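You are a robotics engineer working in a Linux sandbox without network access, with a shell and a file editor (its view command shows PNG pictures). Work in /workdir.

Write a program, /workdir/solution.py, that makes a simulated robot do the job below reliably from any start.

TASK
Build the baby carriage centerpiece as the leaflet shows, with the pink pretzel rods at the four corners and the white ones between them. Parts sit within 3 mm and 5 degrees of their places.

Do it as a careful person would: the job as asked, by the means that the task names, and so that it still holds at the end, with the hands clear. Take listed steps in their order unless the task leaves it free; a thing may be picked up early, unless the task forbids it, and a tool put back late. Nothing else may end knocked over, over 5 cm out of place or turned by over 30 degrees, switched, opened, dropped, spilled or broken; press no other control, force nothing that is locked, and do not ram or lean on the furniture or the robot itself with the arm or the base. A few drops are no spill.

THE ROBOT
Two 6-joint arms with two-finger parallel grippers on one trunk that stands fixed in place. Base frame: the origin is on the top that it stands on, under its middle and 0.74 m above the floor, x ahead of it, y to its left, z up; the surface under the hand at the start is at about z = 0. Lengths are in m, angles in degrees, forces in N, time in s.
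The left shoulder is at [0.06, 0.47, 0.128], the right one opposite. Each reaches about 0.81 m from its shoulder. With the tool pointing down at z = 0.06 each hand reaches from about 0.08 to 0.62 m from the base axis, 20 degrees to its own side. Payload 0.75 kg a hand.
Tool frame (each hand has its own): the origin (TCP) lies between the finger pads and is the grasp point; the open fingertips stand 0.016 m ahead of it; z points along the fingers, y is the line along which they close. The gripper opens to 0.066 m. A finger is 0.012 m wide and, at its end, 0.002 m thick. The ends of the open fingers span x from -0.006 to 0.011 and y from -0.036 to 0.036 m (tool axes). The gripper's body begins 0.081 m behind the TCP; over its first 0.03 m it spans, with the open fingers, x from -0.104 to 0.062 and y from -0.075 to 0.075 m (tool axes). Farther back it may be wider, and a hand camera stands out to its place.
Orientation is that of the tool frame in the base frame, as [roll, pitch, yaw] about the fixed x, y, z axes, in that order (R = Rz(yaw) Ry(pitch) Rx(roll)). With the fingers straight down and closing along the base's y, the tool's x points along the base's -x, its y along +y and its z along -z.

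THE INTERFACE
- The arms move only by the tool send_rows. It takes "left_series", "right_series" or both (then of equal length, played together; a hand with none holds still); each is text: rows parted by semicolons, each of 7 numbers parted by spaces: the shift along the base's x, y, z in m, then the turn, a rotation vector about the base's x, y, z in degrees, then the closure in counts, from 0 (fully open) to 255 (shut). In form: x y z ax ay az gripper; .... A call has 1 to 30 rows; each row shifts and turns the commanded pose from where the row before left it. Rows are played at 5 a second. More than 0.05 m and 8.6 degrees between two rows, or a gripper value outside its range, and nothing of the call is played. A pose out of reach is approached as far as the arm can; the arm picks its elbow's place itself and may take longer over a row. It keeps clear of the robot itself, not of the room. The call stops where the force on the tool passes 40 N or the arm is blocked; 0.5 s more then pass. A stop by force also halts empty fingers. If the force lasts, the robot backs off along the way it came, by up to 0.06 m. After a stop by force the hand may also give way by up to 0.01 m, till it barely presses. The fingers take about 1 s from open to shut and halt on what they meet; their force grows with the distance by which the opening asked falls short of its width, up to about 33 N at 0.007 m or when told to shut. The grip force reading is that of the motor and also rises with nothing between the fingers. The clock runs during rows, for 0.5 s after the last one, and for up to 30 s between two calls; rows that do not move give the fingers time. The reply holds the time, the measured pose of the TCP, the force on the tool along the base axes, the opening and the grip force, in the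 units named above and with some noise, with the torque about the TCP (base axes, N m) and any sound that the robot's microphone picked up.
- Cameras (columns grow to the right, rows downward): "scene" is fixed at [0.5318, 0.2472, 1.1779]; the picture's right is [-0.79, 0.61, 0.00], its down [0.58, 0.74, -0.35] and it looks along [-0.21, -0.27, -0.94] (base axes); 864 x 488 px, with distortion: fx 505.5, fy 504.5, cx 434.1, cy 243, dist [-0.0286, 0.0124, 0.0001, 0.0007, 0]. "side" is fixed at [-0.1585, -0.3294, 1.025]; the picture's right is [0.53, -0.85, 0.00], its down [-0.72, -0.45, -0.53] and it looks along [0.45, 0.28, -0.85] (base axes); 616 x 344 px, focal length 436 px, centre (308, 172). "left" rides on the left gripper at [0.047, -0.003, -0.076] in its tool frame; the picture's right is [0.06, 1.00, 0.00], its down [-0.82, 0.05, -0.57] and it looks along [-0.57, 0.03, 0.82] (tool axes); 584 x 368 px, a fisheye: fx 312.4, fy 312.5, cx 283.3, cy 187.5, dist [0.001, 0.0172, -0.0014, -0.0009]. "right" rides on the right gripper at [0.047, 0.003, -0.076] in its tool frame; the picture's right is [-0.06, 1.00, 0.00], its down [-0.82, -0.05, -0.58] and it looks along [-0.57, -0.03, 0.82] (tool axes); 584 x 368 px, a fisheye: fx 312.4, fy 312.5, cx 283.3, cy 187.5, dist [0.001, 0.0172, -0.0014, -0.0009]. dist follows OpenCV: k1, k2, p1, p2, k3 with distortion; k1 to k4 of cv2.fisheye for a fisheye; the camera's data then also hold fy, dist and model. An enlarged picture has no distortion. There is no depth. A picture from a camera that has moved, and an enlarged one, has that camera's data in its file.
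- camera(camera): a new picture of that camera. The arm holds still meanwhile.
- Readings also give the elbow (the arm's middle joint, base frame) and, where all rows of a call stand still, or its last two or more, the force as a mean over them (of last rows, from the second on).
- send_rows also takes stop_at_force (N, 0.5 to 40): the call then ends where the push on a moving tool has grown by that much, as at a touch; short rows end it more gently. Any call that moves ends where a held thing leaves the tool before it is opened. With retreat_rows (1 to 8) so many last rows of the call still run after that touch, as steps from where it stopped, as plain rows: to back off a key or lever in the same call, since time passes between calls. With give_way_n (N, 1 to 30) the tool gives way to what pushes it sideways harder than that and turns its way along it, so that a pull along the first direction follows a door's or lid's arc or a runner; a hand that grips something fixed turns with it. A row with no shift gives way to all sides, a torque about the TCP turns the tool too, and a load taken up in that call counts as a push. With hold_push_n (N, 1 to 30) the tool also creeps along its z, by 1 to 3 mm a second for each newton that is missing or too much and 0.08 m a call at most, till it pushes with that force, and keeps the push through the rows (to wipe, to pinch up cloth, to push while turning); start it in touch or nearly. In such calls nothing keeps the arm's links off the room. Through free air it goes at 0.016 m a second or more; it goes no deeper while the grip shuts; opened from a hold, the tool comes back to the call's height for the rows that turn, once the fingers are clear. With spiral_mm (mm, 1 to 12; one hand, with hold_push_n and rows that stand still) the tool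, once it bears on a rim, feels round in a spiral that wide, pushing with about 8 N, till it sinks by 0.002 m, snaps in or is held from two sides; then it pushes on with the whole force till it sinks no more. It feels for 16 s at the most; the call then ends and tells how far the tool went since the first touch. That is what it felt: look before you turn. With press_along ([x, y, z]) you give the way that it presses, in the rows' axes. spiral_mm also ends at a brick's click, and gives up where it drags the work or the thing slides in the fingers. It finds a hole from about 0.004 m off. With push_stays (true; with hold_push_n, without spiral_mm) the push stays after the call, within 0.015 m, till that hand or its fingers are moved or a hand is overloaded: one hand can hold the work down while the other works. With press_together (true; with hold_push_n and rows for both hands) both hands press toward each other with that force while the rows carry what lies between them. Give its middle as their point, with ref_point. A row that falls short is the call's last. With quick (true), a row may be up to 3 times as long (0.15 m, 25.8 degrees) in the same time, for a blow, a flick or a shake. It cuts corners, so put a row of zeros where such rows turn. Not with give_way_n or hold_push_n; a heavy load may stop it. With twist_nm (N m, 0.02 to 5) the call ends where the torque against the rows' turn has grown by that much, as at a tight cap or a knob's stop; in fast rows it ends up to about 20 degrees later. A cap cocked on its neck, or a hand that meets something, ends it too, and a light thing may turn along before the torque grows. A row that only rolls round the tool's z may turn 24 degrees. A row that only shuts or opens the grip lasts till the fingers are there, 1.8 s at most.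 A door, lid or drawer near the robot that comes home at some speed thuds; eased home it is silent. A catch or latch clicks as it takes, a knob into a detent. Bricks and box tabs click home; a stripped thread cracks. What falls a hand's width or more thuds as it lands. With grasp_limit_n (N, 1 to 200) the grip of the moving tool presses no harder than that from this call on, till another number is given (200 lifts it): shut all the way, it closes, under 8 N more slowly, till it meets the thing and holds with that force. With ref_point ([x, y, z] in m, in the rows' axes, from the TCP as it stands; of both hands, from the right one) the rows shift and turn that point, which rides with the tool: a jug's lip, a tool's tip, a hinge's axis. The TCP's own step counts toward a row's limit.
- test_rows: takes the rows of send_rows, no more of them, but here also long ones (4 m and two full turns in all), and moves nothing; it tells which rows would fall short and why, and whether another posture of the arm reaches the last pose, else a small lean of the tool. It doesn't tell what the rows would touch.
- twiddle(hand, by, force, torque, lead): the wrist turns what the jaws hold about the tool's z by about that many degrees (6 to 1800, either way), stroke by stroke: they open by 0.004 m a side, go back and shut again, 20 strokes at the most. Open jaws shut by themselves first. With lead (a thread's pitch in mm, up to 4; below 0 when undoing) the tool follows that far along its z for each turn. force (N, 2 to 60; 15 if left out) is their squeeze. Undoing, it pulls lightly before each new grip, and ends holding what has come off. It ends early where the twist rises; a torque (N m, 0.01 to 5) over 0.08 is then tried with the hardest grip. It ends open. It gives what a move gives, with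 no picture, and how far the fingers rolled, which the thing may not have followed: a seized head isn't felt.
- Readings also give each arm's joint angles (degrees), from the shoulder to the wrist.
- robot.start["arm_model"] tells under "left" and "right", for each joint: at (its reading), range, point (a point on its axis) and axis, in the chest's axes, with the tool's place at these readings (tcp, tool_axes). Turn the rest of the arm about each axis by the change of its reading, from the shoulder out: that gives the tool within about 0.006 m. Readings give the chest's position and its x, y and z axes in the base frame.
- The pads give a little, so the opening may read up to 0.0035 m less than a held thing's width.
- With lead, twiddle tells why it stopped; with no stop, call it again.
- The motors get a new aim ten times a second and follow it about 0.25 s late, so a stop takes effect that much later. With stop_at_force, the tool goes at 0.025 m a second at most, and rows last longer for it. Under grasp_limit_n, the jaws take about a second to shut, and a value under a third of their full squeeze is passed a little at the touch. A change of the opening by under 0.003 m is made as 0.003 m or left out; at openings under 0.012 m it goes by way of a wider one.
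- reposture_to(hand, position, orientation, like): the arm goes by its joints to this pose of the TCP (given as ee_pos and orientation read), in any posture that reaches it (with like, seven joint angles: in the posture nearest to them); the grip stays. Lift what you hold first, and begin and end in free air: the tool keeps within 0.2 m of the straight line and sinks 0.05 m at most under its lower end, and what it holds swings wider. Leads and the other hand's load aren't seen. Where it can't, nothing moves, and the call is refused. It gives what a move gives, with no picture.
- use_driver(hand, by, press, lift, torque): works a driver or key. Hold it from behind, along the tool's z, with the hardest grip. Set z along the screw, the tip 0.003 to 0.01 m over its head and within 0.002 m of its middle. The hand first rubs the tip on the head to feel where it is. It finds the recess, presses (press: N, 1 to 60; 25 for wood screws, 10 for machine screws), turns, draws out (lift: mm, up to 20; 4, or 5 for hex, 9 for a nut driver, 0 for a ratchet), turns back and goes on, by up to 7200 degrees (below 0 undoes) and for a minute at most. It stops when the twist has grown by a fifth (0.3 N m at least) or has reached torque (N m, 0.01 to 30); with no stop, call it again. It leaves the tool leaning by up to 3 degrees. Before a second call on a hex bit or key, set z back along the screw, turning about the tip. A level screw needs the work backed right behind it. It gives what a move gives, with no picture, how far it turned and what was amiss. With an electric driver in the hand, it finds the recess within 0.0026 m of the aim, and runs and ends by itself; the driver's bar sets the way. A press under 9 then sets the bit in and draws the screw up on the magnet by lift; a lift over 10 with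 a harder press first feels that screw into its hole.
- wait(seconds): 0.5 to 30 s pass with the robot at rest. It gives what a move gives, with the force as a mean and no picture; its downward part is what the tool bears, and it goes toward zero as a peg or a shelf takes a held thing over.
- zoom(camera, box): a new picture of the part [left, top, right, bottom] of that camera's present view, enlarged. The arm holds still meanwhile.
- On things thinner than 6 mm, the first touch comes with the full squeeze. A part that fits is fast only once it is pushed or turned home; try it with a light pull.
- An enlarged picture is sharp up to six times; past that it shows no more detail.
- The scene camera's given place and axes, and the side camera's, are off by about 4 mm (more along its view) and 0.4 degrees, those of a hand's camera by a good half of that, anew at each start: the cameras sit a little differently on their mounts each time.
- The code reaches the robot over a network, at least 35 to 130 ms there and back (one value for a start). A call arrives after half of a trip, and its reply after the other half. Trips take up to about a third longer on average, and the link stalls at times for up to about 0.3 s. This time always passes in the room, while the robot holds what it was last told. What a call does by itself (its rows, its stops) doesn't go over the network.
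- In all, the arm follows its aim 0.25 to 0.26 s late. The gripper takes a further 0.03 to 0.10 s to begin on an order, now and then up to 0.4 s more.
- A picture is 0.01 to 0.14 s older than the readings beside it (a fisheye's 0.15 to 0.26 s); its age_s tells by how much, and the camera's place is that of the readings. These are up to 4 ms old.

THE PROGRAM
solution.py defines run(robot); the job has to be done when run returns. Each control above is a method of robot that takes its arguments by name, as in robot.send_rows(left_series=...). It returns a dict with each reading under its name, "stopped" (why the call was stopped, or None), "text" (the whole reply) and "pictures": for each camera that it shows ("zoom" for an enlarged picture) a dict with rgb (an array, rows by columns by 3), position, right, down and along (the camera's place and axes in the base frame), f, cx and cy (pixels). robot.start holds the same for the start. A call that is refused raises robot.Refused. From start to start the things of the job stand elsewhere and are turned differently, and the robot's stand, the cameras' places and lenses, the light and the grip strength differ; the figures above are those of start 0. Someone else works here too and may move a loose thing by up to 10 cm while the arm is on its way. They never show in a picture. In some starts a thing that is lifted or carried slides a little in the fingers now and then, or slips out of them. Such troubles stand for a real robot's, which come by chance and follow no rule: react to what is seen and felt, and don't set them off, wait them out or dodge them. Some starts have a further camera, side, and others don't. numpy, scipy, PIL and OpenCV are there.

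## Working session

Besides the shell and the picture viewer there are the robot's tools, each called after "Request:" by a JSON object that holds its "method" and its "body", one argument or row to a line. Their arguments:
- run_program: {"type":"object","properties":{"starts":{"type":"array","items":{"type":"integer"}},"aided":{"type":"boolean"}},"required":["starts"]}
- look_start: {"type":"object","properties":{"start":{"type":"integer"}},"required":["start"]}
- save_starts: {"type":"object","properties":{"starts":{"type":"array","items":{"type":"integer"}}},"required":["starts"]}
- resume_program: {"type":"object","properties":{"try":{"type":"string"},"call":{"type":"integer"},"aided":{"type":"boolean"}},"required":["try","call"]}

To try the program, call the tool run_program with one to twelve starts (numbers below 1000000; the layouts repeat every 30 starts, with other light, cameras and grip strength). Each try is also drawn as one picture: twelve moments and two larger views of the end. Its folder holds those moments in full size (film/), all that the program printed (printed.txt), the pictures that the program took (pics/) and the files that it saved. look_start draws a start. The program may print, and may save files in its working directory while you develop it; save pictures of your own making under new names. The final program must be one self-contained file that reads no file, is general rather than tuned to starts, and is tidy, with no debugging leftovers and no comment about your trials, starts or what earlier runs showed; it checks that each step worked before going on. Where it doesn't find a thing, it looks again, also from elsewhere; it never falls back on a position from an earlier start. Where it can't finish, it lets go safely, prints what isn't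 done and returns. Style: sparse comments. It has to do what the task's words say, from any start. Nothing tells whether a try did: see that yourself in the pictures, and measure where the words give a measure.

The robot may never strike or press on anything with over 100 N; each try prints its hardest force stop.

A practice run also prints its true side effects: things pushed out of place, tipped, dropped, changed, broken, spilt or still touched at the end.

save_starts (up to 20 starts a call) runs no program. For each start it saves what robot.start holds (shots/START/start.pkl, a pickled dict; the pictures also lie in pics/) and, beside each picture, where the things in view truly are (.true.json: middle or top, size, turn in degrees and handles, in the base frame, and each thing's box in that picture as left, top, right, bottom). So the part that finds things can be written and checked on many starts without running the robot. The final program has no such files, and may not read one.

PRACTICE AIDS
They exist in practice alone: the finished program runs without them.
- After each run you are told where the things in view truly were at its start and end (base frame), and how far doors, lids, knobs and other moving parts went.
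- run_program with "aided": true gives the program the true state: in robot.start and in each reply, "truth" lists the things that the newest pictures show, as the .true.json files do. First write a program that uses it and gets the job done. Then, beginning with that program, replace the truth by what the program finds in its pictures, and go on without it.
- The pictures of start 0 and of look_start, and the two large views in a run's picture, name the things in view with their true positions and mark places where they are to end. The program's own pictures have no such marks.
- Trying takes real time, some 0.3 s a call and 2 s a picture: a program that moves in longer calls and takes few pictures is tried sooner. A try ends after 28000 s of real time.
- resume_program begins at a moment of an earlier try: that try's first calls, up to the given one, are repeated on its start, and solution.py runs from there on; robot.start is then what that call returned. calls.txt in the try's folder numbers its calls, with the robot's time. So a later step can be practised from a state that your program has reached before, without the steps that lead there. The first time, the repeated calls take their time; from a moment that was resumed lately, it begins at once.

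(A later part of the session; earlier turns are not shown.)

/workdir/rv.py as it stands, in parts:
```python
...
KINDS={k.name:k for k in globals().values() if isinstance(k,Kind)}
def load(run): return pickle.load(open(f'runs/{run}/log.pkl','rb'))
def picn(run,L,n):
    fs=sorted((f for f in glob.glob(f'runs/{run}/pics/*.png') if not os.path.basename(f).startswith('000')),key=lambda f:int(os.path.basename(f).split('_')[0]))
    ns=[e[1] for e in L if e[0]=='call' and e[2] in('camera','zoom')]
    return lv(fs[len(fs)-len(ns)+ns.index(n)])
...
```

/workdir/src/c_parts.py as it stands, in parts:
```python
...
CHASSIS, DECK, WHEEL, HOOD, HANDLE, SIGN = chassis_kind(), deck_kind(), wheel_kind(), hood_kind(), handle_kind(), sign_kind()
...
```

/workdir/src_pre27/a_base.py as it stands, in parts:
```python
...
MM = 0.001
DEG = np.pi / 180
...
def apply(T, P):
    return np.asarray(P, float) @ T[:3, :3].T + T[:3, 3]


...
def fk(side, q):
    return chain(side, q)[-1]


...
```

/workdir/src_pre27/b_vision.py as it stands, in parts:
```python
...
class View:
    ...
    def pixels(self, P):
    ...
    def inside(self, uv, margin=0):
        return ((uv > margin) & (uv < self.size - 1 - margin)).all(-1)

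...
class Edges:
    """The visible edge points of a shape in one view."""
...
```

```bash
cd /workdir && cat tmp/devhead.py | head -70; cat state.py | head -40; cat tmp/t86.py
```

```text
# ================= development only
import pickle, time, os
LOG = []; OUT = open('trace.txt', 'w', buffering=1)
class Spy:
    def __init__(s, robot): s.robot, s.start, s.Refused, s.n, s.clock = robot, robot.start, robot.Refused, 0, 0
    def __getattr__(s, name):
        def call(**kw):
            s.n += 1
            r = getattr(s.robot, name)(**kw)
            s.clock = r.get('clock', s.clock)
            LOG.append(('call', s.n, name, kw, {k: v for k, v in r.items() if k != 'pictures'}))
            if r.get('stopped'): print(s.n, 'STOPPED', r['stopped'][:90], file=OUT)
            return r
        return call
SPY = [None]; WORLD = [None]
def trace(what, *a):
    n = SPY[0].n
    if what in ('fit', 'locate'):
        view, thing, fit, shape, others, blur = a
        w = WORLD[0]
        LOG.append((what, n, dict(cam=view.name, camT=view.T.copy(), kind=getattr(thing, 'kind', thing).name, idx=w.things.index(thing) if what == 'fit' else -1,
            prior=thing.T.copy() if what == 'fit' else None, T=fit.T, support=fit.support, count=fit.count, blur=blur, info=getattr(fit, 'info', None), pull=getattr(fit, 'pull', None),
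            things=[(t.kind.name, t.T.astype(np.float32)) for t in w.things],
            arms={k: (x.q.copy(), x.offset.copy(), x.width, x.camera.local.copy()) for k, x in w.arms.items()})))
    elif what == 'log':
        LOG.append((a[0], n, a[1:]))
    else:
        with np.printoptions(precision=2, suppress=True, linewidth=200):
            print(n, f'{SPY[0].clock:.0f}s', what, *[round(x, 2) if isinstance(x, float) else x for x in a], file=OUT)
_init = World.__init__
def _init2(self, robot):
    WORLD[0] = self; _init(self, robot)
World.__init__ = _init2
_read = Arm.read
def _read2(self, reply):
    before = self.q.copy(); _read(self, reply)
    LOG.append(('arm', SPY[0].n, self.side, before, self.q.copy(), None if self.aim is None else self.aim.copy(), self.held.kind.name if self.held else None))
Arm.read = _read2
main = run
def run(robot):
    SPY[0] = Spy(robot); t0 = time.time()
    try: main(SPY[0])
    finally:
        pickle.dump(LOG, open('log.pkl', 'wb')); print(f'real {time.time()-t0:.0f}s cpu {time.process_time():.0f}s calls {SPY[0].n}')
from rv import *
class Fake:
    class Refused(Exception): pass
    def __init__(s,n): s.start=pickle.load(open(f'shots/{n}/start.pkl','rb'))
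def ortho(T):
    T=T.astype(float);u,_,vt=np.linalg.svd(T[:3,:3]);T[:3,:3]=u@vt;return T
def state(run,L,ns,kind,held=True):
    """world as it was just before the first fit of that kind in picture ns[0]; views ns"""
    w=Builder(Fake(0));w.things=[]
    f=[e[2] for e in L if e[0]=='fit' and e[1]==ns[0] and e[2]['kind']==kind][0]
    for nm,T in f['things']: w.add(KINDS[nm],None,ortho(T),spread(.3,.3,.3,.2,.2,.2))
    for s,a in f['arms'].items(): w.arms[s].q,w.arms[s].offset,w.arms[s].width=a[:3]
    views=[]
    for n in ns:
        g=[e[2] for e in L if e[0]=='fit' and e[1]==n][-1];v=picn(run,L,n);v.name=g['cam'];v.T=g['camT']
        w.cameras[v.name]=Frame(w.belief,None,v.T,spread(.1,.1,.1,.02,.02,.02));views.append(v)
    t=w.things[f['idx']]
    if held:
        arm=min(w.arms.values(),key=lambda a:a.width);t.reset(arm,inv(arm.T)@t.T,spread(.3,.3,.3,.2,.2,.2));w.belief.P[arm.at,arm.at]*=1e-4
    return w,t,views
def tr(what,*a):
    if what not in('fit','locate','log'): print('  ',what,*[round(x,2) if isinstance(x,float) else x for x in a])
Builder.build.__globals__['trace']=tr
from restore import *
import dev
G=Builder.build.__globals__
def say(what,*a):
    if what in('rethink','JUMPED'): print('  ',what,*[np.round(x,2) if not isinstance(x,str) else x for x in a])
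    if what=='locate': print('   locate',round(a[2].support,2),'upright' if a[2].T[2,2]>.5 else 'tumbled',np.round(apply(a[2].T,HOOD.middle),3),round(yaw_of(a[2].T)/DEG))
G['trace']=say
def setup(run,n,L):
    w=restore(run,max(n,58),L);f=[e[2] for e in L if e[0] in('fit','locate') and e[1]<=n][-1]
    for s,a in f['arms'].items(): x=w.arms[s];x.q,x.offset,x.width,x.camera.local=a
    return w
run='027_start160';L=load(run);w=setup(run,658,L);h=w.all_of(HANDLE)[0];arm=w.arms['right']
f=[e[2] for e in L if e[0]=='fit' and e[1]==658 and e[2]['kind']=='handle'][0]
h.seat=None;h.home=False;h.reset(arm,inv(arm.T)@f['prior'],spread(1,1,1,1,2,1));arm.held=h
for a in w.arms.values(): w.belief.P[a.at,a.at]*=.02;w.belief.P[a.camera.at,a.camera.at]*=.05
w.slacken(h)
vs=[picn(run,L,n) for n in(657,658)]
for v,n in zip(vs,('left','right')): v.name=n
print([w.see(v,h) for v in vs]);print(w.rethink(vs,h) or w.slipped(vs,h));print([w.see(v,h) for v in vs])
# the hood
print(np.round(HOOD.rests[1]@HOOD_SWAP,3))
run='027_start134';L=load(run);w=setup(run,45,L)
f=[e[2] for e in L if e[0]=='locate' and e[1]==45][0]
w.things=[t for t in w.things if t.kind is not HOOD]
v=picn(run,L,44);v.name='right';v.T=w.cameras['right'].T
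z=picn(run,L,45);z.name='right';z.T=f['camT'];w.picture=lambda *a:z
m,(fit,rest,_)=w.locate(HOOD,Ground(v,np.array([.14,-.62]),np.array([.64,-.2])),HOOD.rests);print(m,fit.T.round(2),yaw_of(fit.T)/DEG)
```

```bash
cd /workdir && cat > tmp/t91.py <<'E'
from rv import *
import collections
S=collections.defaultdict(list)
for d in sorted(glob.glob('runs/02[4678]_*')):
    run=os.path.basename(d)
    if not os.path.exists(d+'/log.pkl'): continue
    L=load(run)
    g=collections.defaultdict(list)
    for e in L:
        if e[0]=='locate' and e[2]['count']>25: g[e[1],e[2]['kind']].append(e[2])
    for (n,k),fs in g.items():
        f=max(fs,key=lambda f:f['support'])
        if f['support']>.47: S[k].append((f['count'],round(f['support'],2),f['cam'],run,n))
for k,v in S.items():
    v.sort();print(k,len(v),'median',v[len(v)//2][0]);print('   ',v[:12])
E
./py tmp/t91.py
```

```text
leaflet 52 median 268
    [(108, 0.51, 'scene', '026_start121', 8), (145, 0.87, 'scene', '028_start158', 6), (168, 1.0, 'scene', '027_start126', 7), (214, 0.98, 'scene', '024_start92', 6), (220, 0.74, 'scene', '026_start121', 6), (220, 0.91, 'scene', '028_start166', 6), (221, 0.88, 'scene', '027_start124', 7), (223, 0.91, 'scene', '026_start123', 6), (226, 0.87, 'scene', '024_start97', 6), (231, 0.88, 'scene', '027_start134', 6), (231, 0.88, 'scene', '028_start134', 6), (231, 0.9, 'scene', '024_start96', 6)]
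chassis 58 median 732
    [(546, 0.86, 'scene', '026_start123', 7), (573, 0.83, 'scene', '028_start164', 7), (574, 0.87, 'scene', '028_start151', 7), (577, 0.81, 'scene', '028_start153', 69), (578, 0.84, 'scene', '024_start94', 7), (584, 0.82, 'scene', '024_start97', 7), (588, 0.79, 'scene', '028_start163', 7), (601, 0.82, 'scene', '024_start103', 7), (606, 0.81, 'scene', '026_start131', 9), (613, 0.89, 'scene', '028_start152', 7), (614, 0.75, 'scene', '027_start134', 7), (616, 0.75, 'scene', '028_start134', 7)]
panel rack 48 median 1033
    [(803, 0.8, 'scene', '024_start94', 8), (829, 0.82, 'scene', '028_start152', 8), (861, 0.81, 'scene', '026_start127', 8), (881, 0.74, 'scene', '028_start155', 10), (890, 0.8, 'scene', '027_start137', 8), (926, 0.81, 'scene', '027_start133', 8), (941, 0.78, 'scene', '024_start97', 8), (950, 0.79, 'scene', '028_start151', 8), (960, 0.82, 'scene', '027_start150', 8), (967, 0.78, 'scene', '026_start122', 8), (971, 0.8, 'scene', '026_start120', 8), (972, 0.76, 'scene', '027_start157', 8)]
rod rack 64 median 675
    [(152, 0.47, 'scene', '024_start90', 10), (216, 0.56, 'right', '028_start152', 24), (377, 0.55, 'side', '024_start92', 14), (391, 0.73, 'scene', '028_start164', 9), (413, 0.49, 'scene', '027_start150', 10), (418, 0.61, 'scene', '028_start152', 835), (419, 0.7, 'scene', '028_start159', 847), (425, 0.66, 'scene', '027_start129', 844), (436, 0.73, 'scene', '027_start150', 9), (462, 0.71, 'side', '027_start139', 15), (474, 0.74, 'scene', '028_start151', 909), (526, 0.5, 'side', '026_start122', 16)]
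deck 53 median 604
    [(449, 0.93, 'scene', '026_start127', 215), (459, 0.83, 'scene', '026_start125', 15), (463, 0.9, 'scene', '024_start97', 11), (474, 0.93, 'scene', '026_start127', 12), (476, 0.89, 'scene', '024_start92', 10), (490, 0.85, 'scene', '026_start120', 11), (506, 0.9, 'scene', '026_start138', 16), (514, 0.83, 'scene', '027_start134', 13), (515, 0.82, 'scene', '028_start134', 13), (519, 0.91, 'scene', '024_start90', 11), (520, 0.84, 'scene', '027_start150', 11), (520, 0.89, 'scene', '027_start157', 13)]
hood 70 median 465
    [(26, 0.77, 'scene', '028_start164', 897), (26, 0.77, 'scene', '028_start164', 899), (27, 0.74, 'scene', '028_start164', 14), (29, 0.7, 'scene', '028_start164', 464), (33, 0.81, 'scene', '027_start134', 910), (44, 0.81, 'scene', '027_start134', 920), (45, 0.97, 'scene', '027_start134', 1361), (47, 0.87, 'scene', '028_start164', 894), (49, 0.87, 'scene', '028_start164', 465), (49, 0.99, 'scene', '027_start134', 1369), (50, 0.99, 'scene', '027_start134', 933), (68, 0.59, 'scene', '027_start134', 919)]
handle 52 median 190
    [(30, 0.61, 'side', '026_start121', 380), (31, 0.79, 'left', '026_start121', 40), (64, 0.94, 'scene', '026_start130', 13), (102, 0.57, 'scene', '026_start121', 373), (115, 0.91, 'scene', '027_start134', 18), (116, 0.9, 'scene', '028_start134', 18), (121, 0.63, 'scene', '024_start96', 15), (126, 0.56, 'scene', '026_start138', 18), (128, 0.66, 'scene', '027_start129', 13), (139, 0.51, 'right', '026_start121', 288), (144, 0.93, 'scene', '026_start128', 16), (145, 0.92, 'scene', '028_start159', 14)]
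sign 11 median 146
    [(28, 0.58, 'scene', '024_start100', 1449), (58, 0.58, 'scene', '024_start100', 1448), (78, 0.59, 'scene', '024_start100', 1508), (97, 0.57, 'scene', '024_start100', 1402), (143, 0.68, 'scene', '024_start100', 1585), (146, 0.69, 'scene', '024_start100', 1584), (155, 0.65, 'scene', '024_start100', 1586), (165, 0.52, 'scene', '024_start100', 1583), (179, 0.48, 'scene', '024_start100', 1450), (221, 0.56, 'scene', '024_start100', 1506), (332, 0.9, 'scene', '024_start100', 1302)]
```

```bash
cd /workdir && cat > tmp/t91.py <<'E'
from rv import *
import collections,json
S=collections.defaultdict(list)
for d in sorted(glob.glob('runs/02[4678]_*')):
    run=os.path.basename(d)
    if not os.path.exists(d+'/log.pkl'): continue
    L=load(run)
    g=collections.defaultdict(list)
    for e in L:
        if e[0]=='locate' and e[2]['count']>25 and e[2]['kind'] in('hood','handle','sign','deck','wheel','leaflet'): g[e[1],e[2]['kind']].append(e[2])
    for (n,k),fs in g.items():
        f=max(fs,key=lambda f:f['support'])
        if f['support']>.47:
            v=picn(run,L,n);v.T=f['camT'];sh=KINDS[k].shape
            bare=len(Edges(sh,f['T'],v).P);ins=v.inside(v.pixels(apply(f['T'],KINDS[k].points))).mean()
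            S[k].append((round(f['count']/max(bare,1)*ins,2),round(ins,2),f['count'],round(f['support'],2),f['cam'],run[1:3]+run[9:],n,apply(f['T'],KINDS[k].middle).round(2).tolist()))
for k,v in S.items():
    v.sort();print(k,len(v),'median',v[len(v)//2][0])
    for x in v:
        if x[0]<.7: print('   ',*x)
E
./py tmp/t91.py
```

```text
leaflet 52 median 1.0
    0.41 0.41 168 1.0 scene 27126 7 [0.62, 0.06, 0.13]
    0.52 1.0 108 0.51 scene 26121 8 [0.45, -0.55, 0.11]
    0.58 1.0 221 0.88 scene 27124 7 [0.6, 0.12, 0.1]
    0.68 1.0 145 0.87 scene 28158 6 [0.65, -0.09, 0.1]
    0.69 1.0 220 0.74 scene 26121 6 [0.59, 0.06, 0.11]
    0.69 1.0 243 0.94 scene 28152 6 [0.61, 0.05, 0.11]
deck 53 median 1.0
hood 70 median 1.0
    0.06 1.0 26 0.77 scene 28164 897 [0.73, 0.18, 0.03]
    0.06 1.0 26 0.77 scene 28164 899 [0.73, 0.18, 0.03]
    0.06 1.0 27 0.74 scene 28164 14 [0.73, 0.19, 0.02]
    0.07 1.0 29 0.7 scene 28164 464 [0.72, 0.21, 0.03]
    0.07 1.0 33 0.81 scene 27134 910 [0.42, -0.01, 0.03]
    0.09 1.0 44 0.81 scene 27134 920 [0.29, -0.11, 0.03]
    0.1 1.0 47 0.87 scene 28164 894 [0.74, 0.17, 0.03]
    0.1 1.0 49 0.99 scene 27134 1369 [0.75, 0.31, 0.04]
    0.11 1.0 45 0.97 scene 27134 1361 [0.74, 0.31, 0.04]
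    0.11 1.0 49 0.87 scene 28164 465 [0.73, 0.28, 0.03]
    0.11 1.0 50 0.99 scene 27134 933 [0.75, 0.31, 0.04]
    0.14 1.0 68 0.59 scene 27134 919 [0.42, -0.02, 0.03]
    0.14 1.0 68 0.59 scene 27134 930 [0.42, -0.02, 0.03]
handle 52 median 0.99
    0.14 1.0 31 0.79 left 26121 40 [0.37, 0.08, 0.02]
    0.27 1.0 30 0.61 side 26121 380 [0.32, -0.35, 0.04]
    0.36 1.0 64 0.94 scene 26130 13 [0.3, -0.5, 0.02]
    0.63 1.0 121 0.63 scene 2496 15 [0.36, -0.5, 0.0]
    0.63 1.0 126 0.56 scene 26138 18 [0.25, -0.51, 0.0]
    0.65 1.0 102 0.57 scene 26121 373 [0.29, -0.2, 0.02]
    0.66 1.0 115 0.91 scene 27134 18 [0.17, -0.17, 0.0]
    0.67 1.0 116 0.9 scene 28134 18 [0.17, -0.17, 0.0]
    0.67 1.0 139 0.51 right 26121 288 [0.3, -0.24, 0.05]
sign 11 median 0.85
    0.12 1.0 28 0.58 scene 24100 1449 [0.25, -0.05, 0.03]
    0.32 1.0 58 0.58 scene 24100 1448 [0.3, -0.07, 0.09]
    0.37 1.0 78 0.59 scene 24100 1508 [0.57, -0.2, 0.0]
    0.39 1.0 97 0.57 scene 24100 1402 [0.21, 0.01, 0.01]
    0.62 1.0 221 0.56 scene 24100 1506 [0.52, 0.01, 0.01]
```

```bash
cd /workdir && grep -n -i -E "handle|TROUBLE" runs/026_start121/trace.txt | cut -c1-200 | head -40; ls runs/026_start121; ls shots | tr '\n' ' '
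```

```text
7:19 14s survey scene handle 0.4
9:24 14s survey side handle 0.3
11:28 41s survey right handle 0.0
13:35 50s survey right handle 0.36
15:40 64s survey left handle 0.79
99:234 362s rethink handle 1 0.08 0.07 [-0.48  1.02 -8.63  0.91  3.19  1.79]
100:234 362s census handle [0.0]
101:234 362s TROUBLE the handle is not where it was
102:244 382s refind scene handle [0.47 0.14 0.31]
103:253 382s refind side handle [0.47 0.22 0.44]
105:262 400s refind left handle [0.47 0.4  0.38]
106:269 412s refind scene handle [0.47 0.   0.44]
107:278 412s refind side handle [0.47 0.25 0.4 ]
109:288 435s refind right handle [0.47 0.15 0.51]
111:296 451s refind left handle [0.51 0.   0.3 ]
113:304 468s refind right handle [0.51 0.   0.28]
115:314 487s refind left handle [0.51 0.   0.31]
134:366 565s rethink handle 1 0.15 0.43 [-9.72 -3.31  2.03 -3.43 21.6   0.92]
135:366 565s census handle [0.0]
136:366 565s TROUBLE the handle is not where it was
137:375 582s refind scene handle [0.47 0.   0.57]
138:382 582s refind side handle [0.57 0.21 0.61]
157:425 665s rethink handle 1 0.11 0.19 [13.24 -2.35  1.55  3.33 10.61 -3.55]
158:425 665s census handle [0.0]
159:425 665s TROUBLE the handle is not where it was
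160:431 691s refind scene handle [0.47 0.82]
246:652 1167s TROUBLE the deck is not where it was
260:686 1229s plan handle right 2.11 [89.  0.  5.] tilt 40.0
261:691 1247s close in handle 0.9 [ -0.33  -0.45 -44.93  -0.05   0.27   0.06]
262:693 1249s close in handle 0.91 [  0.59  -0.31 -23.03  -0.18  -0.15   0.1 ]
263:699 1258s gripped handle 52.8 [-0.01 -0.17 -0.23 -0.   -0.07  0.06]
269:717 1282s rethink handle 2 0.82 0.59 [-1.29 -0.43  1.86 -0.45  1.16  0.15]
272:720 1285s rethink handle 2 0.77 0.5 [-0.32 -0.38  3.61 -0.51  1.21  0.25]
274:723 1291s inspect handle True [ 0.21  0.08 -0.11  0.11  1.96  0.18] 1.53 1.97 doubt 0.45
495:1203 2132s inspect handle True [-0.7  -0.3   0.08 -0.62  2.81  0.19] 1.21 2.89 doubt 0.13
calls.txt
film
film.png
log.pkl
pics
printed.txt
solution.py
trace.txt
0 1 10 11 12 13 14 15 16 17 18 19 2 3 4 5 6 7 8 9 
```

```bash
cd /workdir && grep -n -E "TROUBLE|detour|plan handle|STOPPED|shove" runs/028_start163/trace.txt | cut -c1-220 | head -40; cat src/f_arm.py
```

```text
103:250 333s shove [0.31 0.03] -117.0 left deck [2.36 2.87 2.36 2.87] [0.55 0.59 0.55 0.59]
107:270 383s shoved [ 4.77 -1.87  0.    0.    0.01 -0.88]
135:350 524s shove [ 0.22 -0.03] 9.0 right deck [12.   12.   12.   12.    0.62  3.84  0.66  1.96  1.96  2.05  1.11  1.29  3.28  3.32  1.17] [1.98 2.65 1.98 2.65 0.11 2.61 0.   0.   0.06 0.26 0.   0.05 0.08 0.81 0.78]
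139:371 600s shoved [ 2.24 -0.01  0.   -0.    0.   -1.02]
206:555 928s detour handle 7.17 2.8 [ 0.14 -0.3 ]
211:579 1004s plan handle right 1.08 [89.  0.  5.] tilt 28.0
215:590 1020s TROUBLE the right arm is held up
216:590 1020s plan handle right 1.13 [89.  0.  5.] tilt 28.0
220:600 1035s TROUBLE the right arm is held up
221:600 1035s plan handle right 1.24 [89.  0.  5.] tilt 40.0
225:613 1055s TROUBLE the right arm is held up
226:613 1055s plan handle right 1.8 [89.  0.  5.] tilt 15.0
230:627 1078s TROUBLE the right arm is held up
231:627 1078s plan handle right 2.36 [89.  0.  5.] tilt 52.0
235:641 1099s TROUBLE the right arm is held up
236:641 1099s plan handle right 2.48 [89.  0.  5.] tilt 28.0


# ---------------------------------------------------------------- the arms

def read_pose(reply, side):
    return pose(reply[side + '_ee_pos'], Rotation.from_euler('xyz', reply[side + '_orientation'], degrees=True).as_matrix())


def read_joints(reply, side):
    """Joint angles from the joint and the pose readings together, which is finer than either."""
    q = np.array(reply[side + '_joint angles'])[[0, 1, 3, 4, 5, 6]] * DEG * SPIN[side]
    T, F = read_pose(reply, side), fk(side, q)
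    weight = np.r_[[1 / 5e-5] * 3, [1 / (0.05 * DEG)] * 9]
    miss = np.r_[T[:3, 3] - F[:3, 3], rotvec(T[:3, :3] @ F[:3, :3].T), np.zeros(6)]
    return q + np.linalg.lstsq(np.r_[jacobian(side, q), np.eye(6)] * weight[:, None], miss * weight, rcond=None)[0]


def loads(side, q):
    """Rough gravity torques on the joints, in N m."""
    frames = chain(side, q)
    places = np.array([f[:3, 3] for f in frames])
    axes = np.array([f[:3, k] for f, k in zip(frames, (2, 1, 1, 2, 1, 2))])
    masses = [(1, 8.0, 0.3 * places[1] + 0.7 * places[2]), (2, 7.0, (places[2] + places[4]) / 2),
              (4, 7.0, 0.55 * places[4] + 0.45 * places[6])]
    return np.array([sum(w * axes[j] @ np.cross(c - places[j], -EZ) for last, w, c in masses if j <= last) for j in range(6)])


def friction(side, q):
    """Middle and half width of the band in which each joint may rest off its aim."""
    g = loads(side, q)
    middle = np.array([0, 0.2, 0, 0, 0, 0]) + np.array([0, 0.19, 0.12, 0.46, 0.46, 0]) * g
    half = np.array([0.14, 0.47, 0.48, 0.16, 0.22, 0.13]) + np.array([0, 0.09, 0, 0, 0, 0]) * np.abs(g)
    return middle * DEG, half * DEG


class Arm(Frame):
    """An arm. Its state is the offset of the true joint angles from those read; its frame is the true tool frame."""

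    def __init__(self, robot, belief, side):
        self.robot, self.side, self.parent, self.belief = robot, side, None, belief
        self.at = belief.grow(self, np.diag((np.array([1, 1.2, 1.2, 2.2, 2.5, 2.2]) * DEG) ** 2))
        self.offset, self.q, self.held, self.closure = np.zeros(6), read_joints(robot.start, side), None, 0
        self.width = self.hold = robot.start[side + '_gripper_width']
        self.limit = 200
        self.mount = inv(fk(side, self.q)) @ View(robot.start['pictures'][side]).T
        self.camera = Frame(belief, self, self.mount, spread(2, 2, 2.5, 0.25, 0.25, 0.25))
        self.command, self.aim, self.astray = None, None, True
        self.trim, self.trim_cov = np.zeros((6, 2)), np.tile(np.diag([0.08, 0.05]) ** 2 * DEG ** 2, (6, 1, 1))

    @property
    def joints(self):
        return self.q + self.offset

    @property
    def T(self):
        return fk(self.side, self.joints)

    def sensitivity(self):
        J = jacobian(self.side, self.joints)
        S = np.zeros((6, len(self.belief.P)))
        S[:, self.at] = np.r_[J[:3] + np.cross(self.T[:3, 3], J[3:].T).T, J[3:]]
        return S

    def correct(self, step):
        self.offset = self.offset + step

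    def note(self, q):
        travel = np.abs(q - self.q)
        share = np.minimum((travel + 0.2 * travel.max()) / 0.5, 1)
        self.loosen(np.diag((0.3 * DEG * share) ** 2 + (0.03 * DEG) ** 2 * np.minimum(travel / (0.3 * DEG), 1)))
        self.q = q

    def read(self, reply):
        self.note(read_joints(reply, self.side))
        self.width = reply[self.side + '_gripper_width']

    def band(self, q):
        middle, half = friction(self.side, q)
        return middle + self.trim[:, 0], np.maximum(half + self.trim[:, 1], 0.4 * half)

    def learn(self, lag, moved, way):
        """Updates each joint's band from how far it stayed off its aim after a move in free air."""
        middle, half = self.band(self.q)
        sweep = min(np.abs(moved[:3]).max() / 0.3, 1)
        self.trim_cov += np.diag([0.004 + 0.035 * sweep, 0.002 + 0.015 * sweep]) ** 2 * DEG ** 2
        miss = np.clip(lag - middle + way * half, -0.5 * DEG, 0.5 * DEG)
        for j in np.flatnonzero(way * (sweep < 0.15)):
            h, P = np.array([1, -way[j]]), self.trim_cov[j]
            gain = P @ h / (h @ P @ h + (0.14 * DEG) ** 2)
            self.trim[j] += gain * miss[j]
            P -= np.outer(gain, h @ P)

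    def resync(self):
        """Gives the arm an absolute aim; rows only ever add to it."""
        self.astray = False
        T = fk(self.side, self.q - self.band(self.q)[0])
        angles = np.round(Rotation.from_matrix(T[:3, :3]).as_euler('xyz', degrees=True), 1)
        self.command = pose(np.round(T[:3, 3], 4), Rotation.from_euler('xyz', angles, degrees=True).as_matrix())
        like = np.insert(self.q * SPIN[self.side], 2, 0) / DEG
        try:
            self.read(self.robot.reposture_to(hand=self.side, position=self.command[:3, 3].tolist(), orientation=angles.tolist(),
                                              like=like.round(1).tolist()))
        except self.robot.Refused:
            self.command = fk(self.side, self.q)
        self.aim = ik(self.side, self.command, self.q)

    def rows_to(self, aim):
        aim = np.clip(aim, Q_LOW + 1.5 * DEG, Q_HIGH - 1.5 * DEG)
        goal, rows = fk(self.side, aim), []
        distance, angle = gap(self.command, goal)
        for left in range(int(max(distance / 0.048, angle / (8.3 * DEG))) + 1, 0, -1):
            T = blend(self.command, goal, 1 / left)
            step = np.round(T[:3, 3] - self.command[:3, 3], 4)
            spin = np.round(rotvec(T[:3, :3] @ self.command[:3, :3].T) / DEG, 1)
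            self.command = pose(self.command[:3, 3] + step, rot(spin * DEG) @ self.command[:3, :3])
            rows.append(' '.join([f'{v:.4f}' for v in step] + [f'{v:.1f}' for v in spin] + [str(self.closure)]))
        self.aim = ik(self.side, self.command, aim)
        return rows

    def send(self, rows, **options):
        for i in range(0, len(rows), 30):
            with suppress(self.robot.Refused):
                reply = self.robot.send_rows(**{self.side + '_series': ';'.join(rows[i:i + 30])}, **options)
                self.read(reply)
                if not reply['stopped'] and 'out of reach' not in reply['text']:
                    continue
                if 'robot\'s body' in reply['text']:
                    self.sidestep()
            self.astray = True
            return

    def sidestep(self):
        """Steps away from the robot's own body, along which the arm is not let move."""
        room, balls = Room([]), arm_balls(self.side, self.q, hand_balls(self.width))
        away = unit([room.clearance(balls + np.r_[e, 0] * MM, table=False) - room.clearance(balls, table=False) for e in np.eye(3)])
        row = ' '.join(f'{v:.4f}' for v in 0.02 * away) + f' 0 0 0 {self.closure}'
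        trace('sidestep', self.side, away)
        self.read(self.robot.send_rows(**{self.side + '_series': row}))

    def still(self, count):
        return [f'0 0 0 0 0 0 {self.closure}'] * count

    def follow(self, path, free=True):
        """Moves through postures, leading each joint by its friction; returns whether it was stopped or fell short."""
        if self.astray:
            self.resync()
        before, rows = self.q, []
        path = np.r_[[self.q], np.array(path) - self.offset]
        steps = np.diff(path, axis=0)
        ways = np.sign(steps) * (np.abs(steps).sum(0) > 0.02 * DEG)
        for q, way in zip(path, np.r_[ways[:1], ways]):
            middle, half = self.band(q)
            rows += self.rows_to(q - middle + way * half)
        lead = self.aim
        self.send(rows + self.still(2) + self.rows_to(path[-1] - middle))
        self.astray |= free and gap(fk(self.side, self.q), fk(self.side, path[-1]))[0] > 0.025
        trace('log', 'move', self.side, before, path[-1], self.q, lead, ways[-1], self.trim.copy(), free, len(rows), bool(self.held))
        if free and not self.astray:
            self.learn(self.q - lead, self.q - before, ways[-1])
        if self.held and (self.astray or self.width < self.hold - 1.5 * MM) and self.shut(self.limit) < 1.2 * MM:
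            raise Dropped(self.held)
        return self.astray

    def glide(self, *goals, step=0.012, free=True):
        """Moves along straight lines through some tool poses."""
        path = [self.joints]
        for goal in goals:
            line = tool_line(self.side, path[-1], goal, step)
            if line is None:
                raise Failed(f'a pose is out of the {self.side} arm\'s reach')
            path += line
        return self.follow(path[1:], free)

    def settle(self, goal, near):
        for _ in range(2):
            distance, angle = gap(self.T, goal)
            if distance + 0.03 * angle < near or self.glide(goal):
                break
        if gap(self.T, goal)[0] > near + 5 * MM:
            raise Failed(f'the {self.side} arm is held up')

    def set_opening(self, width):
        self.closure = int(np.clip(round(255 * (1 - width / OPEN)), 0, 255))

    def open(self, width):
        self.set_opening(width)
        self.send(self.still(2))

    def shut(self, limit):
        self.closure, self.limit = 255, limit
        for _ in range(8):
            before = self.width
            self.send(self.still(3), grasp_limit_n=limit)
            if abs(self.width - before) < 0.5 * MM:
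                break
        self.hold = self.width
        return self.width
```

```bash
cd /workdir && cat > tmp/t92.py <<'E'
from rv import *
run='026_start121';L=load(run)
for e in L:
    if e[0]=='locate' and e[2]['kind']=='handle' and (e[1]<45 or e[1]>425 and e[1]<432):
        f=e[2];T=f['T'];print(e[1],f['cam'],round(f['support'],2),f['count'],apply(T,HANDLE.middle).round(3))
print([(e[1],e[2],e[3]) for e in L if e[0]=='call' and e[1]<42 and e[2]=='camera'])
E
./py tmp/t92.py | head -70; ./py rv.py 026_start121 5 16 17 20 27 431 s=500 c=3
```

```text
18 scene 0.4 164 [ 0.41 -0.43 -0.  ]
18 scene 0.39 179 [ 0.41 -0.42  0.01]
19 scene 0.0 0 [ 0.69 -0.13  0.01]
21 side 0.27 183 [ 0.04 -0.05  0.02]
21 side 0.3 161 [ 0.04 -0.06  0.  ]
21 side 0.29 178 [ 0.04 -0.08  0.02]
21 side 0.28 152 [ 0.05 -0.08  0.01]
22 side 0.25 176 [ 0.05 -0.1   0.02]
22 side 0.19 166 [ 0.06 -0.12  0.  ]
22 side 0.17 130 [ 0.06 -0.13  0.02]
22 side 0.2 153 [ 0.05 -0.1   0.01]
23 side 0.21 164 [ 0.07 -0.16  0.  ]
23 side 0.22 132 [ 0.06 -0.16  0.02]
23 side 0.24 161 [ 0.07 -0.18  0.  ]
23 side 0.19 119 [ 0.07 -0.18  0.02]
24 side 0.26 159 [ 0.07 -0.21  0.  ]
27 right 0.0 0 [ 0.31 -0.55  0.02]
27 right 0.07 9 [ 0.3  -0.54  0.02]
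27 right 0.0 0 [ 0.31 -0.55  0.01]
27 right 0.0 0 [ 0.33 -0.56  0.01]
28 right 0.0 0 [ 0.3  -0.59  0.02]
32 right 0.0 0 [ 0.38 -0.32  0.02]
32 right 0.0 0 [ 0.38 -0.32  0.02]
32 right 0.0 0 [ 0.38 -0.32  0.01]
32 right 0.0 0 [ 0.37 -0.31  0.01]
33 right 0.0 0 [ 0.36 -0.42  0.01]
33 right 0.0 0 [ 0.35 -0.41  0.01]
33 right 0.32 17 [ 0.35 -0.41  0.02]
34 right 0.28 52 [ 0.29 -0.29  0.01]
35 right 0.36 90 [ 0.32 -0.27  0.01]
40 left 0.56 44 [0.35 0.09 0.02]
40 left 0.59 48 [0.36 0.08 0.01]
40 left 0.79 31 [0.37 0.08 0.02]
40 left 0.28 55 [0.34 0.1  0.02]
431 scene 0.87 210 [ 0.43 -0.42  0.  ]
431 scene 0.31 190 [ 0.42 -0.42  0.02]
[(5, 'camera', {'camera': 'scene'}), (20, 'camera', {'camera': 'side'}), (26, 'camera', {'camera': 'right'}), (31, 'camera', {'camera': 'right'}), (39, 'camera', {'camera': 'left'})]
```

View /workdir/tmp/a.png

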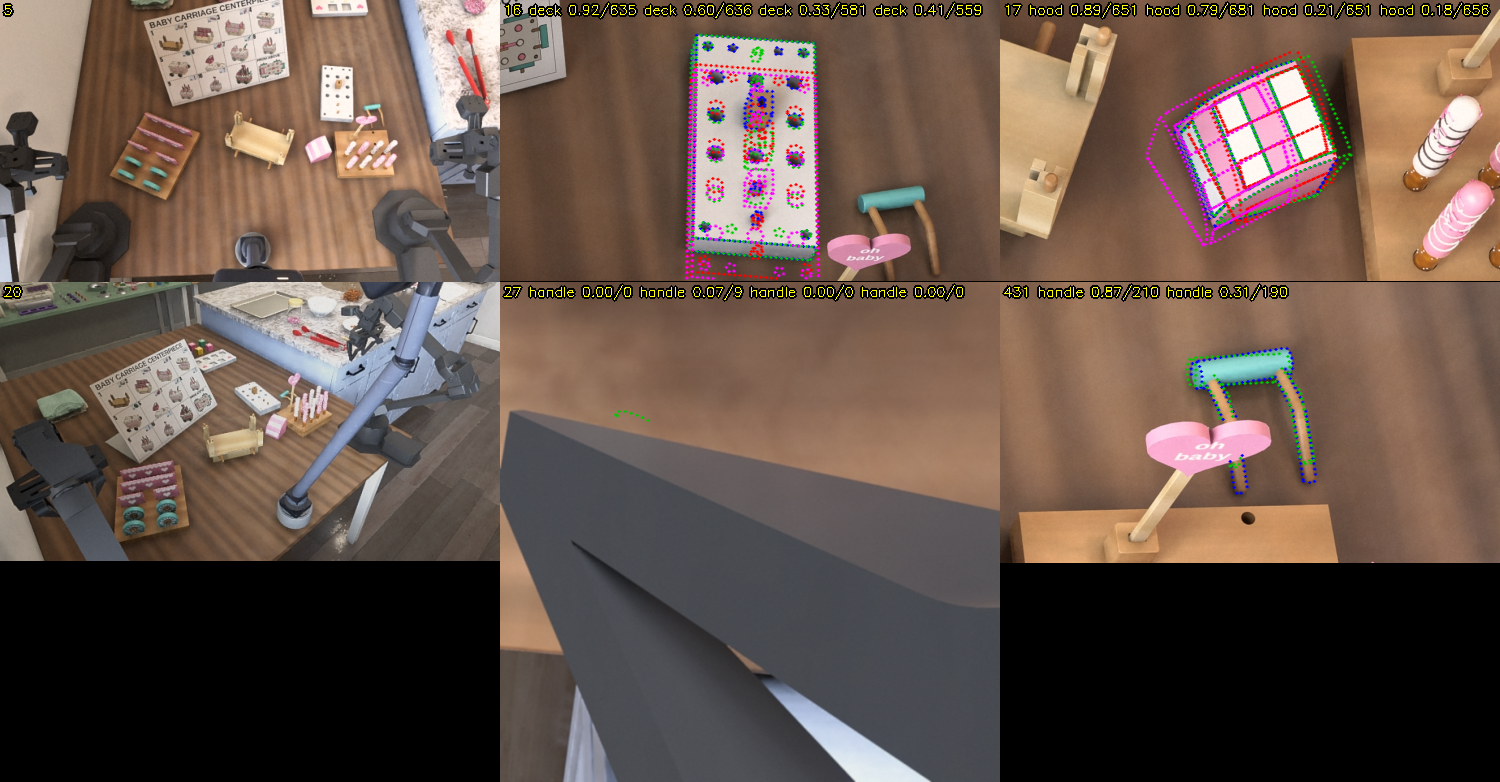

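```bash
cd /workdir && ./py rv.py 026_start121 18 31 35 s=600 c=3; grep -n "HANDLE\b" src/c_parts.py | head; grep -n -A28 "^def handle_shape\|^def handle" src/c_parts.py | head -60
```

```text
233:CHASSIS, DECK, WHEEL, HOOD, HANDLE, SIGN = chassis_kind(), deck_kind(), wheel_kind(), hood_kind(), handle_kind(), sign_kind()
268:             (HANDLE, [Seat(DECK, pose(mm(89, 0, 5)), 21)]),
154:def handle_kind():
155-    grip = np.array([22.3, 0, 70.5])
156-    s = Shape().tube(mm(*grip) - mm(0, 26.7, 0), mm(*grip) + mm(0, 26.7, 0), 0.008, TEAL)
157-    for y in (-20, 20):
158-        s.tube(mm(0, y, 0), mm(0, y, 1.2), 0.00225, DOWEL, rings=(1, 0), r_end=0.00345)
159-        s.tube(mm(0, y, 1.2), mm(0, y, 42.2), 0.00345, DOWEL, rings=(0, 0))
160-        s.tube(mm(0, y, 42.2), mm(grip[0], y, grip[2]), 0.00345, DOWEL, rings=(0, 0))
161-    grasps = pinches(grip, EY, -EZ, 54, leanings(0, 15, 28, 40, 52, 68) + [-85, -100], depth=4)
162-    for R in (rot(EY * -a * DEG) for a in (45, 68, 93, 115)):
163-        grasps += pinches(grip, R[:, 0], -R[:, 2], 16, leanings(0, 20, 40), cost=3, depth=3)
164-    for y in (-20, 20):
165-        grasps += pinches((0, y, 36), EY, -EZ, 7, (-40, -54, -68, -85, -100), cost=2, depth=5)
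166-    spare, knee = [], np.array([0, 0, 42.2])
167-    for point, axis in (((0, 0, 22), EZ), ((0, 0, 35), EZ), (0.65 * knee + 0.35 * grip, unit(grip - knee))):
168-        for y, roll in ((y, roll) for y in (-20, 20) for roll in leanings(0, 12, 24, 36, 48)):
169-            closing = rot(axis * roll * DEG) @ EY
170-            spare += pinches(np.add(point, (0, y, 0)), closing, np.cross(closing, axis), 7, leanings(0, 12, 24, 36, 48, 60),
171-                             cost=3 + (roll / 45) ** 2, depth=4, play=10)
172-    boxes = [(-4, 4, b * 16, b * 24, 0, 46) for b in SIDES] + [(0, 20, b * 16, b * 24, 44, 64) for b in SIDES]
173-    # It lies on its grip and its feet, or the feet are propped up on something.
174-    rests = [shift(z=0.008 - apply(R, mm(*grip))[2]) @ R for R in (turn(EY, a * DEG) for a in (68.5, 92))]
175-    return Kind('handle', s, boxes + [(15, 30, -27, 27, 63, 78)], grasps, rests=rests, tips=[(0, -20, 0), (0, 20, 0)], spare=spare)
176-
177-
178-def rod_kind(name, paint):
179-    r, low, top = 0.0074, 0.0483, 0.1232
180-    s = Shape().tube(mm(0, 0, 0), (0, 0, low), 0.0056, CRUST, rings=(1, 0)).tube((0, 0, low), (0, 0, top), r, COATING, rings=(0, 0))
181-    for z, a, coat, ring in ((low, np.linspace(0, -0.71, 3), COATING, 3), (top, np.linspace(0, 1.45, 5), paint, 1)):
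182-        for u, v in zip(a, a[1:]):
```

View /workdir/tmp/a.png

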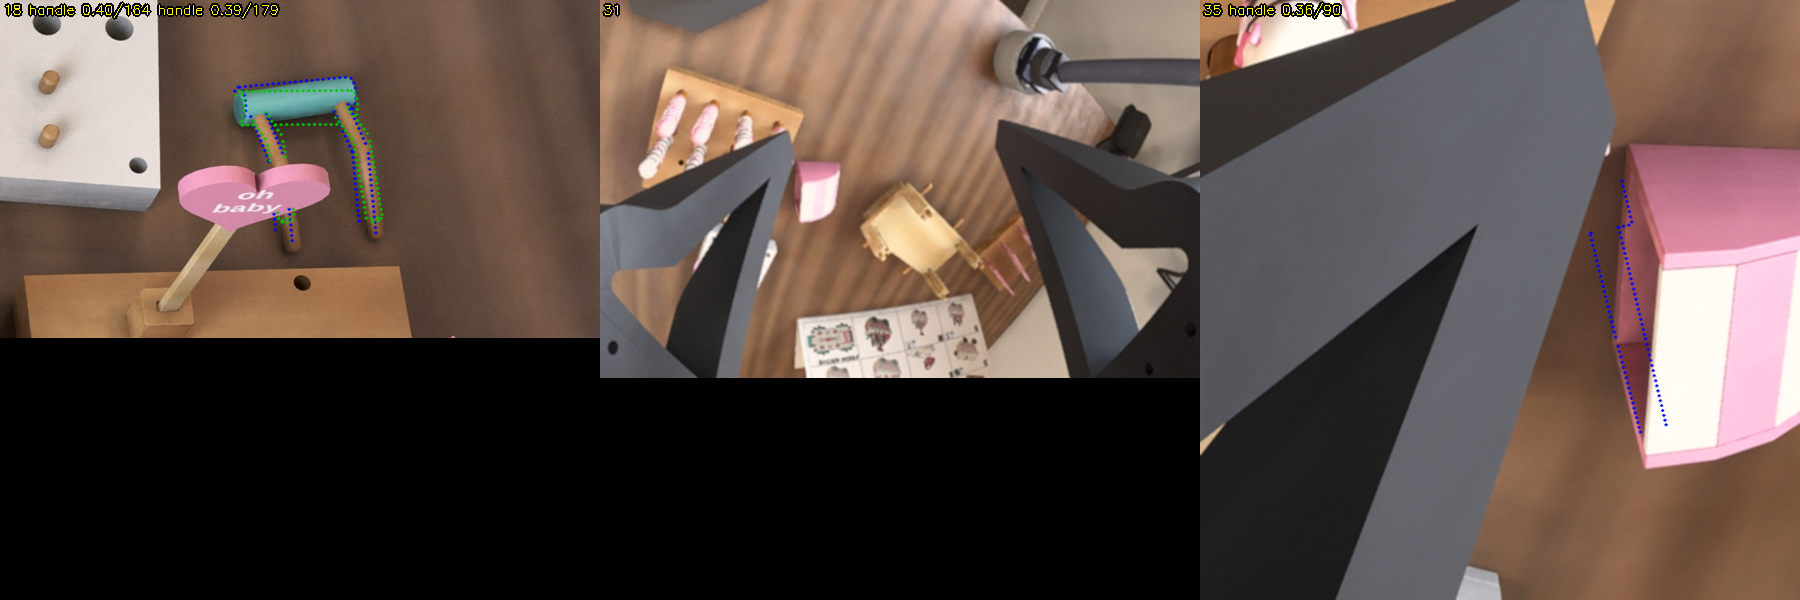

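```bash
cd /workdir && sed -n 205,245p runs/028_start163/trace.txt | cut -c1-200; cat > tmp/t93.py <<'E'
from rv import *
run='028_start163';L=load(run)
for e in L:
    if e[0]=='call' and 580<=e[1]<=590 and e[2]=='send_rows':
        r=e[4];print(e[1],len(e[3]['right_series'].split(';')) if 'right_series' in e[3] else 'L',r['right_ee_pos'],r['right_orientation'],r['right_wrist_force'],r['right_gripper_width'],r['right_joint angles'],r['stopped'],'|',r['text'][:0])
    if e[0]=='move' and 580<=e[1]<=590:
        side,before,goal,q=e[2][:4];print('    miss mm',((fk(side,q)[:3,3]-fk(side,goal)[:3,3])/MM).round(1),'joints',((q-goal)/DEG).round(1))
E
./py tmp/t93.py;  ./py rv.py 028_start163 585 587 598 612 s=450 c=4
```

```text
551 928s inspect hood True [ 0.32 -0.19 -0.17  0.17 -0.16  0.25] 0.36 0.34 doubt 0.26
555 928s detour handle 7.17 2.8 [ 0.14 -0.3 ]
562 963s close in handle 0.87 [ -0.98  -0.38 -45.7    0.01  -0.04  -0.1 ]
564 965s close in handle 0.86 [ -0.49   0.1  -22.74   0.11   0.24  -0.11]
570 974s gripped handle 5.9 [-0.79 -0.45 -1.16  0.14  0.01 -0.1 ]
571 977s lifted 5.9
579 1004s plan handle right 1.08 [89.  0.  5.] tilt 28.0
584 1013s close in handle 0.94 [  0.8   -0.17 -45.45   0.28  -0.74   0.24]
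586 1015s close in handle 0.94 [ -0.42   0.13 -21.96  -0.13  -0.17  -0.06]
587 1016s sidestep right [0.   1.   0.09]
590 1020s TROUBLE the right arm is held up
590 1020s plan handle right 1.13 [89.  0.  5.] tilt 28.0
594 1028s close in handle 0.87 [  0.65  -0.54 -45.37  -0.04   0.01   0.15]
596 1030s close in handle 0.89 [  0.4    0.2  -22.76   0.29   0.09  -0.06]
597 1031s sidestep right [0.   0.92 0.39]
600 1035s TROUBLE the right arm is held up
600 1035s plan handle right 1.24 [89.  0.  5.] tilt 40.0
605 1045s close in handle 0.93 [ -1.01   0.32 -45.72   0.1    0.17   0.18]
607 1047s close in handle 0.93 [ -1.5   -0.24 -22.08  -0.14  -0.06   0.17]
610 1051s sidestep right [0.   0.9  0.44]
613 1055s TROUBLE the right arm is held up
613 1055s plan handle right 1.8 [89.  0.  5.] tilt 15.0
619 1068s close in handle 0.77 [  0.35  -0.46 -44.62   0.14   0.09   0.12]
621 1070s close in handle 0.81 [ -0.55   0.4  -21.24   0.41  -0.17  -0.25]
624 1074s sidestep right [0.   0.89 0.45]
627 1078s TROUBLE the right arm is held up
627 1078s plan handle right 2.36 [89.  0.  5.] tilt 52.0
632 1088s close in handle 0.93 [ -0.19   1.69 -44.32   0.4    0.31  -0.57]
635 1091s close in handle 0.92 [  0.56  -0.71 -21.95   0.43   0.44   0.15]
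638 1096s sidestep right [0.   0.87 0.49]
641 1099s TROUBLE the right arm is held up
641 1099s plan handle right 2.48 [89.  0.  5.] tilt 28.0
643 1103s rethink handle 1 0.44 0.88 [-2.34 -3.91  1.66  3.29  0.5   0.61]
643 1103s JUMPED
645 1105s close in handle 0.94 [  0.03  -0.54 -43.51  -0.06  -0.19   0.18]
648 1108s close in handle 0.94 [  0.62  -1.83 -21.93   0.16  -0.14   0.23]
654 1118s gripped handle 52.9 [ 0.38  0.16  0.37 -0.05  0.1  -0.01]
655 1120s lifted 52.9
655 1120s vantage left [0.07 0.25 0.18] hidden 0.0 score 0.78
662 1145s watch [0.8  0.   0.85] [0.74 0.86 0.83] [34.83 21.31] 0.29 [ 0.3   1.11 -4.81]
665 1148s watch [0.84 0.98] [0.81 0.83] [27.77  1.04] 0.18 [ 0.07  0.05 -0.21]
580 30 [0.0195, -0.2935, 0.071] [-176.1, -39.6, -3.0] [6.4, -5.1, 0.8] 0.066 [134.8, -6.9, 0.0, 140.9, -29.5, 76.8, -28.8] None | 
581 3 [0.0192, -0.2937, 0.0708] [-176.2, -39.6, -2.9] [2.1, -0.5, -0.7] 0.066 [134.8, -6.8, 0.0, 140.9, -29.4, 76.8, -28.8] None | 
    miss mm [-0.3 -1.  -0.5] joints [0.2 0.2 0.  0.2 0.1 0.1]
583 6 [0.0259, -0.2906, 0.0504] [-175.2, -37.9, -3.7] [1.2, -1.1, -0.7] 0.066 [132.6, -5.0, 0.0, 143.5, -30.8, 70.6, -27.3] None | 
    miss mm [-0.3 -0.6 -0.4] joints [-0.  -0.   0.   0.2 -0.1 -0.2]
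585 6 [0.0398, -0.2906, 0.0311] [-176.0, -38.7, -3.2] [-1.4, 0.6, -3.5] 0.066 [130.1, -1.8, 0.0, 146.0, -33.4, 65.8, -25.9] None | 
    miss mm [-0.2 -0.7 -0.7] joints [-0.   0.1  0.   0.2 -0.1 -0.1]
587 5 [0.0439, -0.2895, 0.0263] [-175.7, -38.9, -3.4] [-2.6, 1.3, 6.8] 0.066 [129.4, -1.0, 0.0, 146.6, -34.5, 64.5, -25.1] None | 
588 1 [0.0461, -0.274, 0.0259] [-176.3, -39.4, -3.3] [4.3, -8.3, 2.8] 0.066 [126.5, 1.3, 0.0, 144.1, -35.9, 64.5, -27.1] None | 
    miss mm [-0.4 15.7  2.2] joints [-2.4  1.9 -3.  -0.8  0.7 -2.2]
590 8 [0.0218, -0.2744, 0.0536] [-176.2, -39.3, -3.6] [-2.4, 1.4, -2.0] 0.066 [130.9, -1.8, 0.0, 139.6, -31.5, 72.3, -29.0] None | 
    miss mm [-0.8 -0.8 -0.7] joints [ 0.1  0.1  0.   0.3 -0.1  0. ]
```

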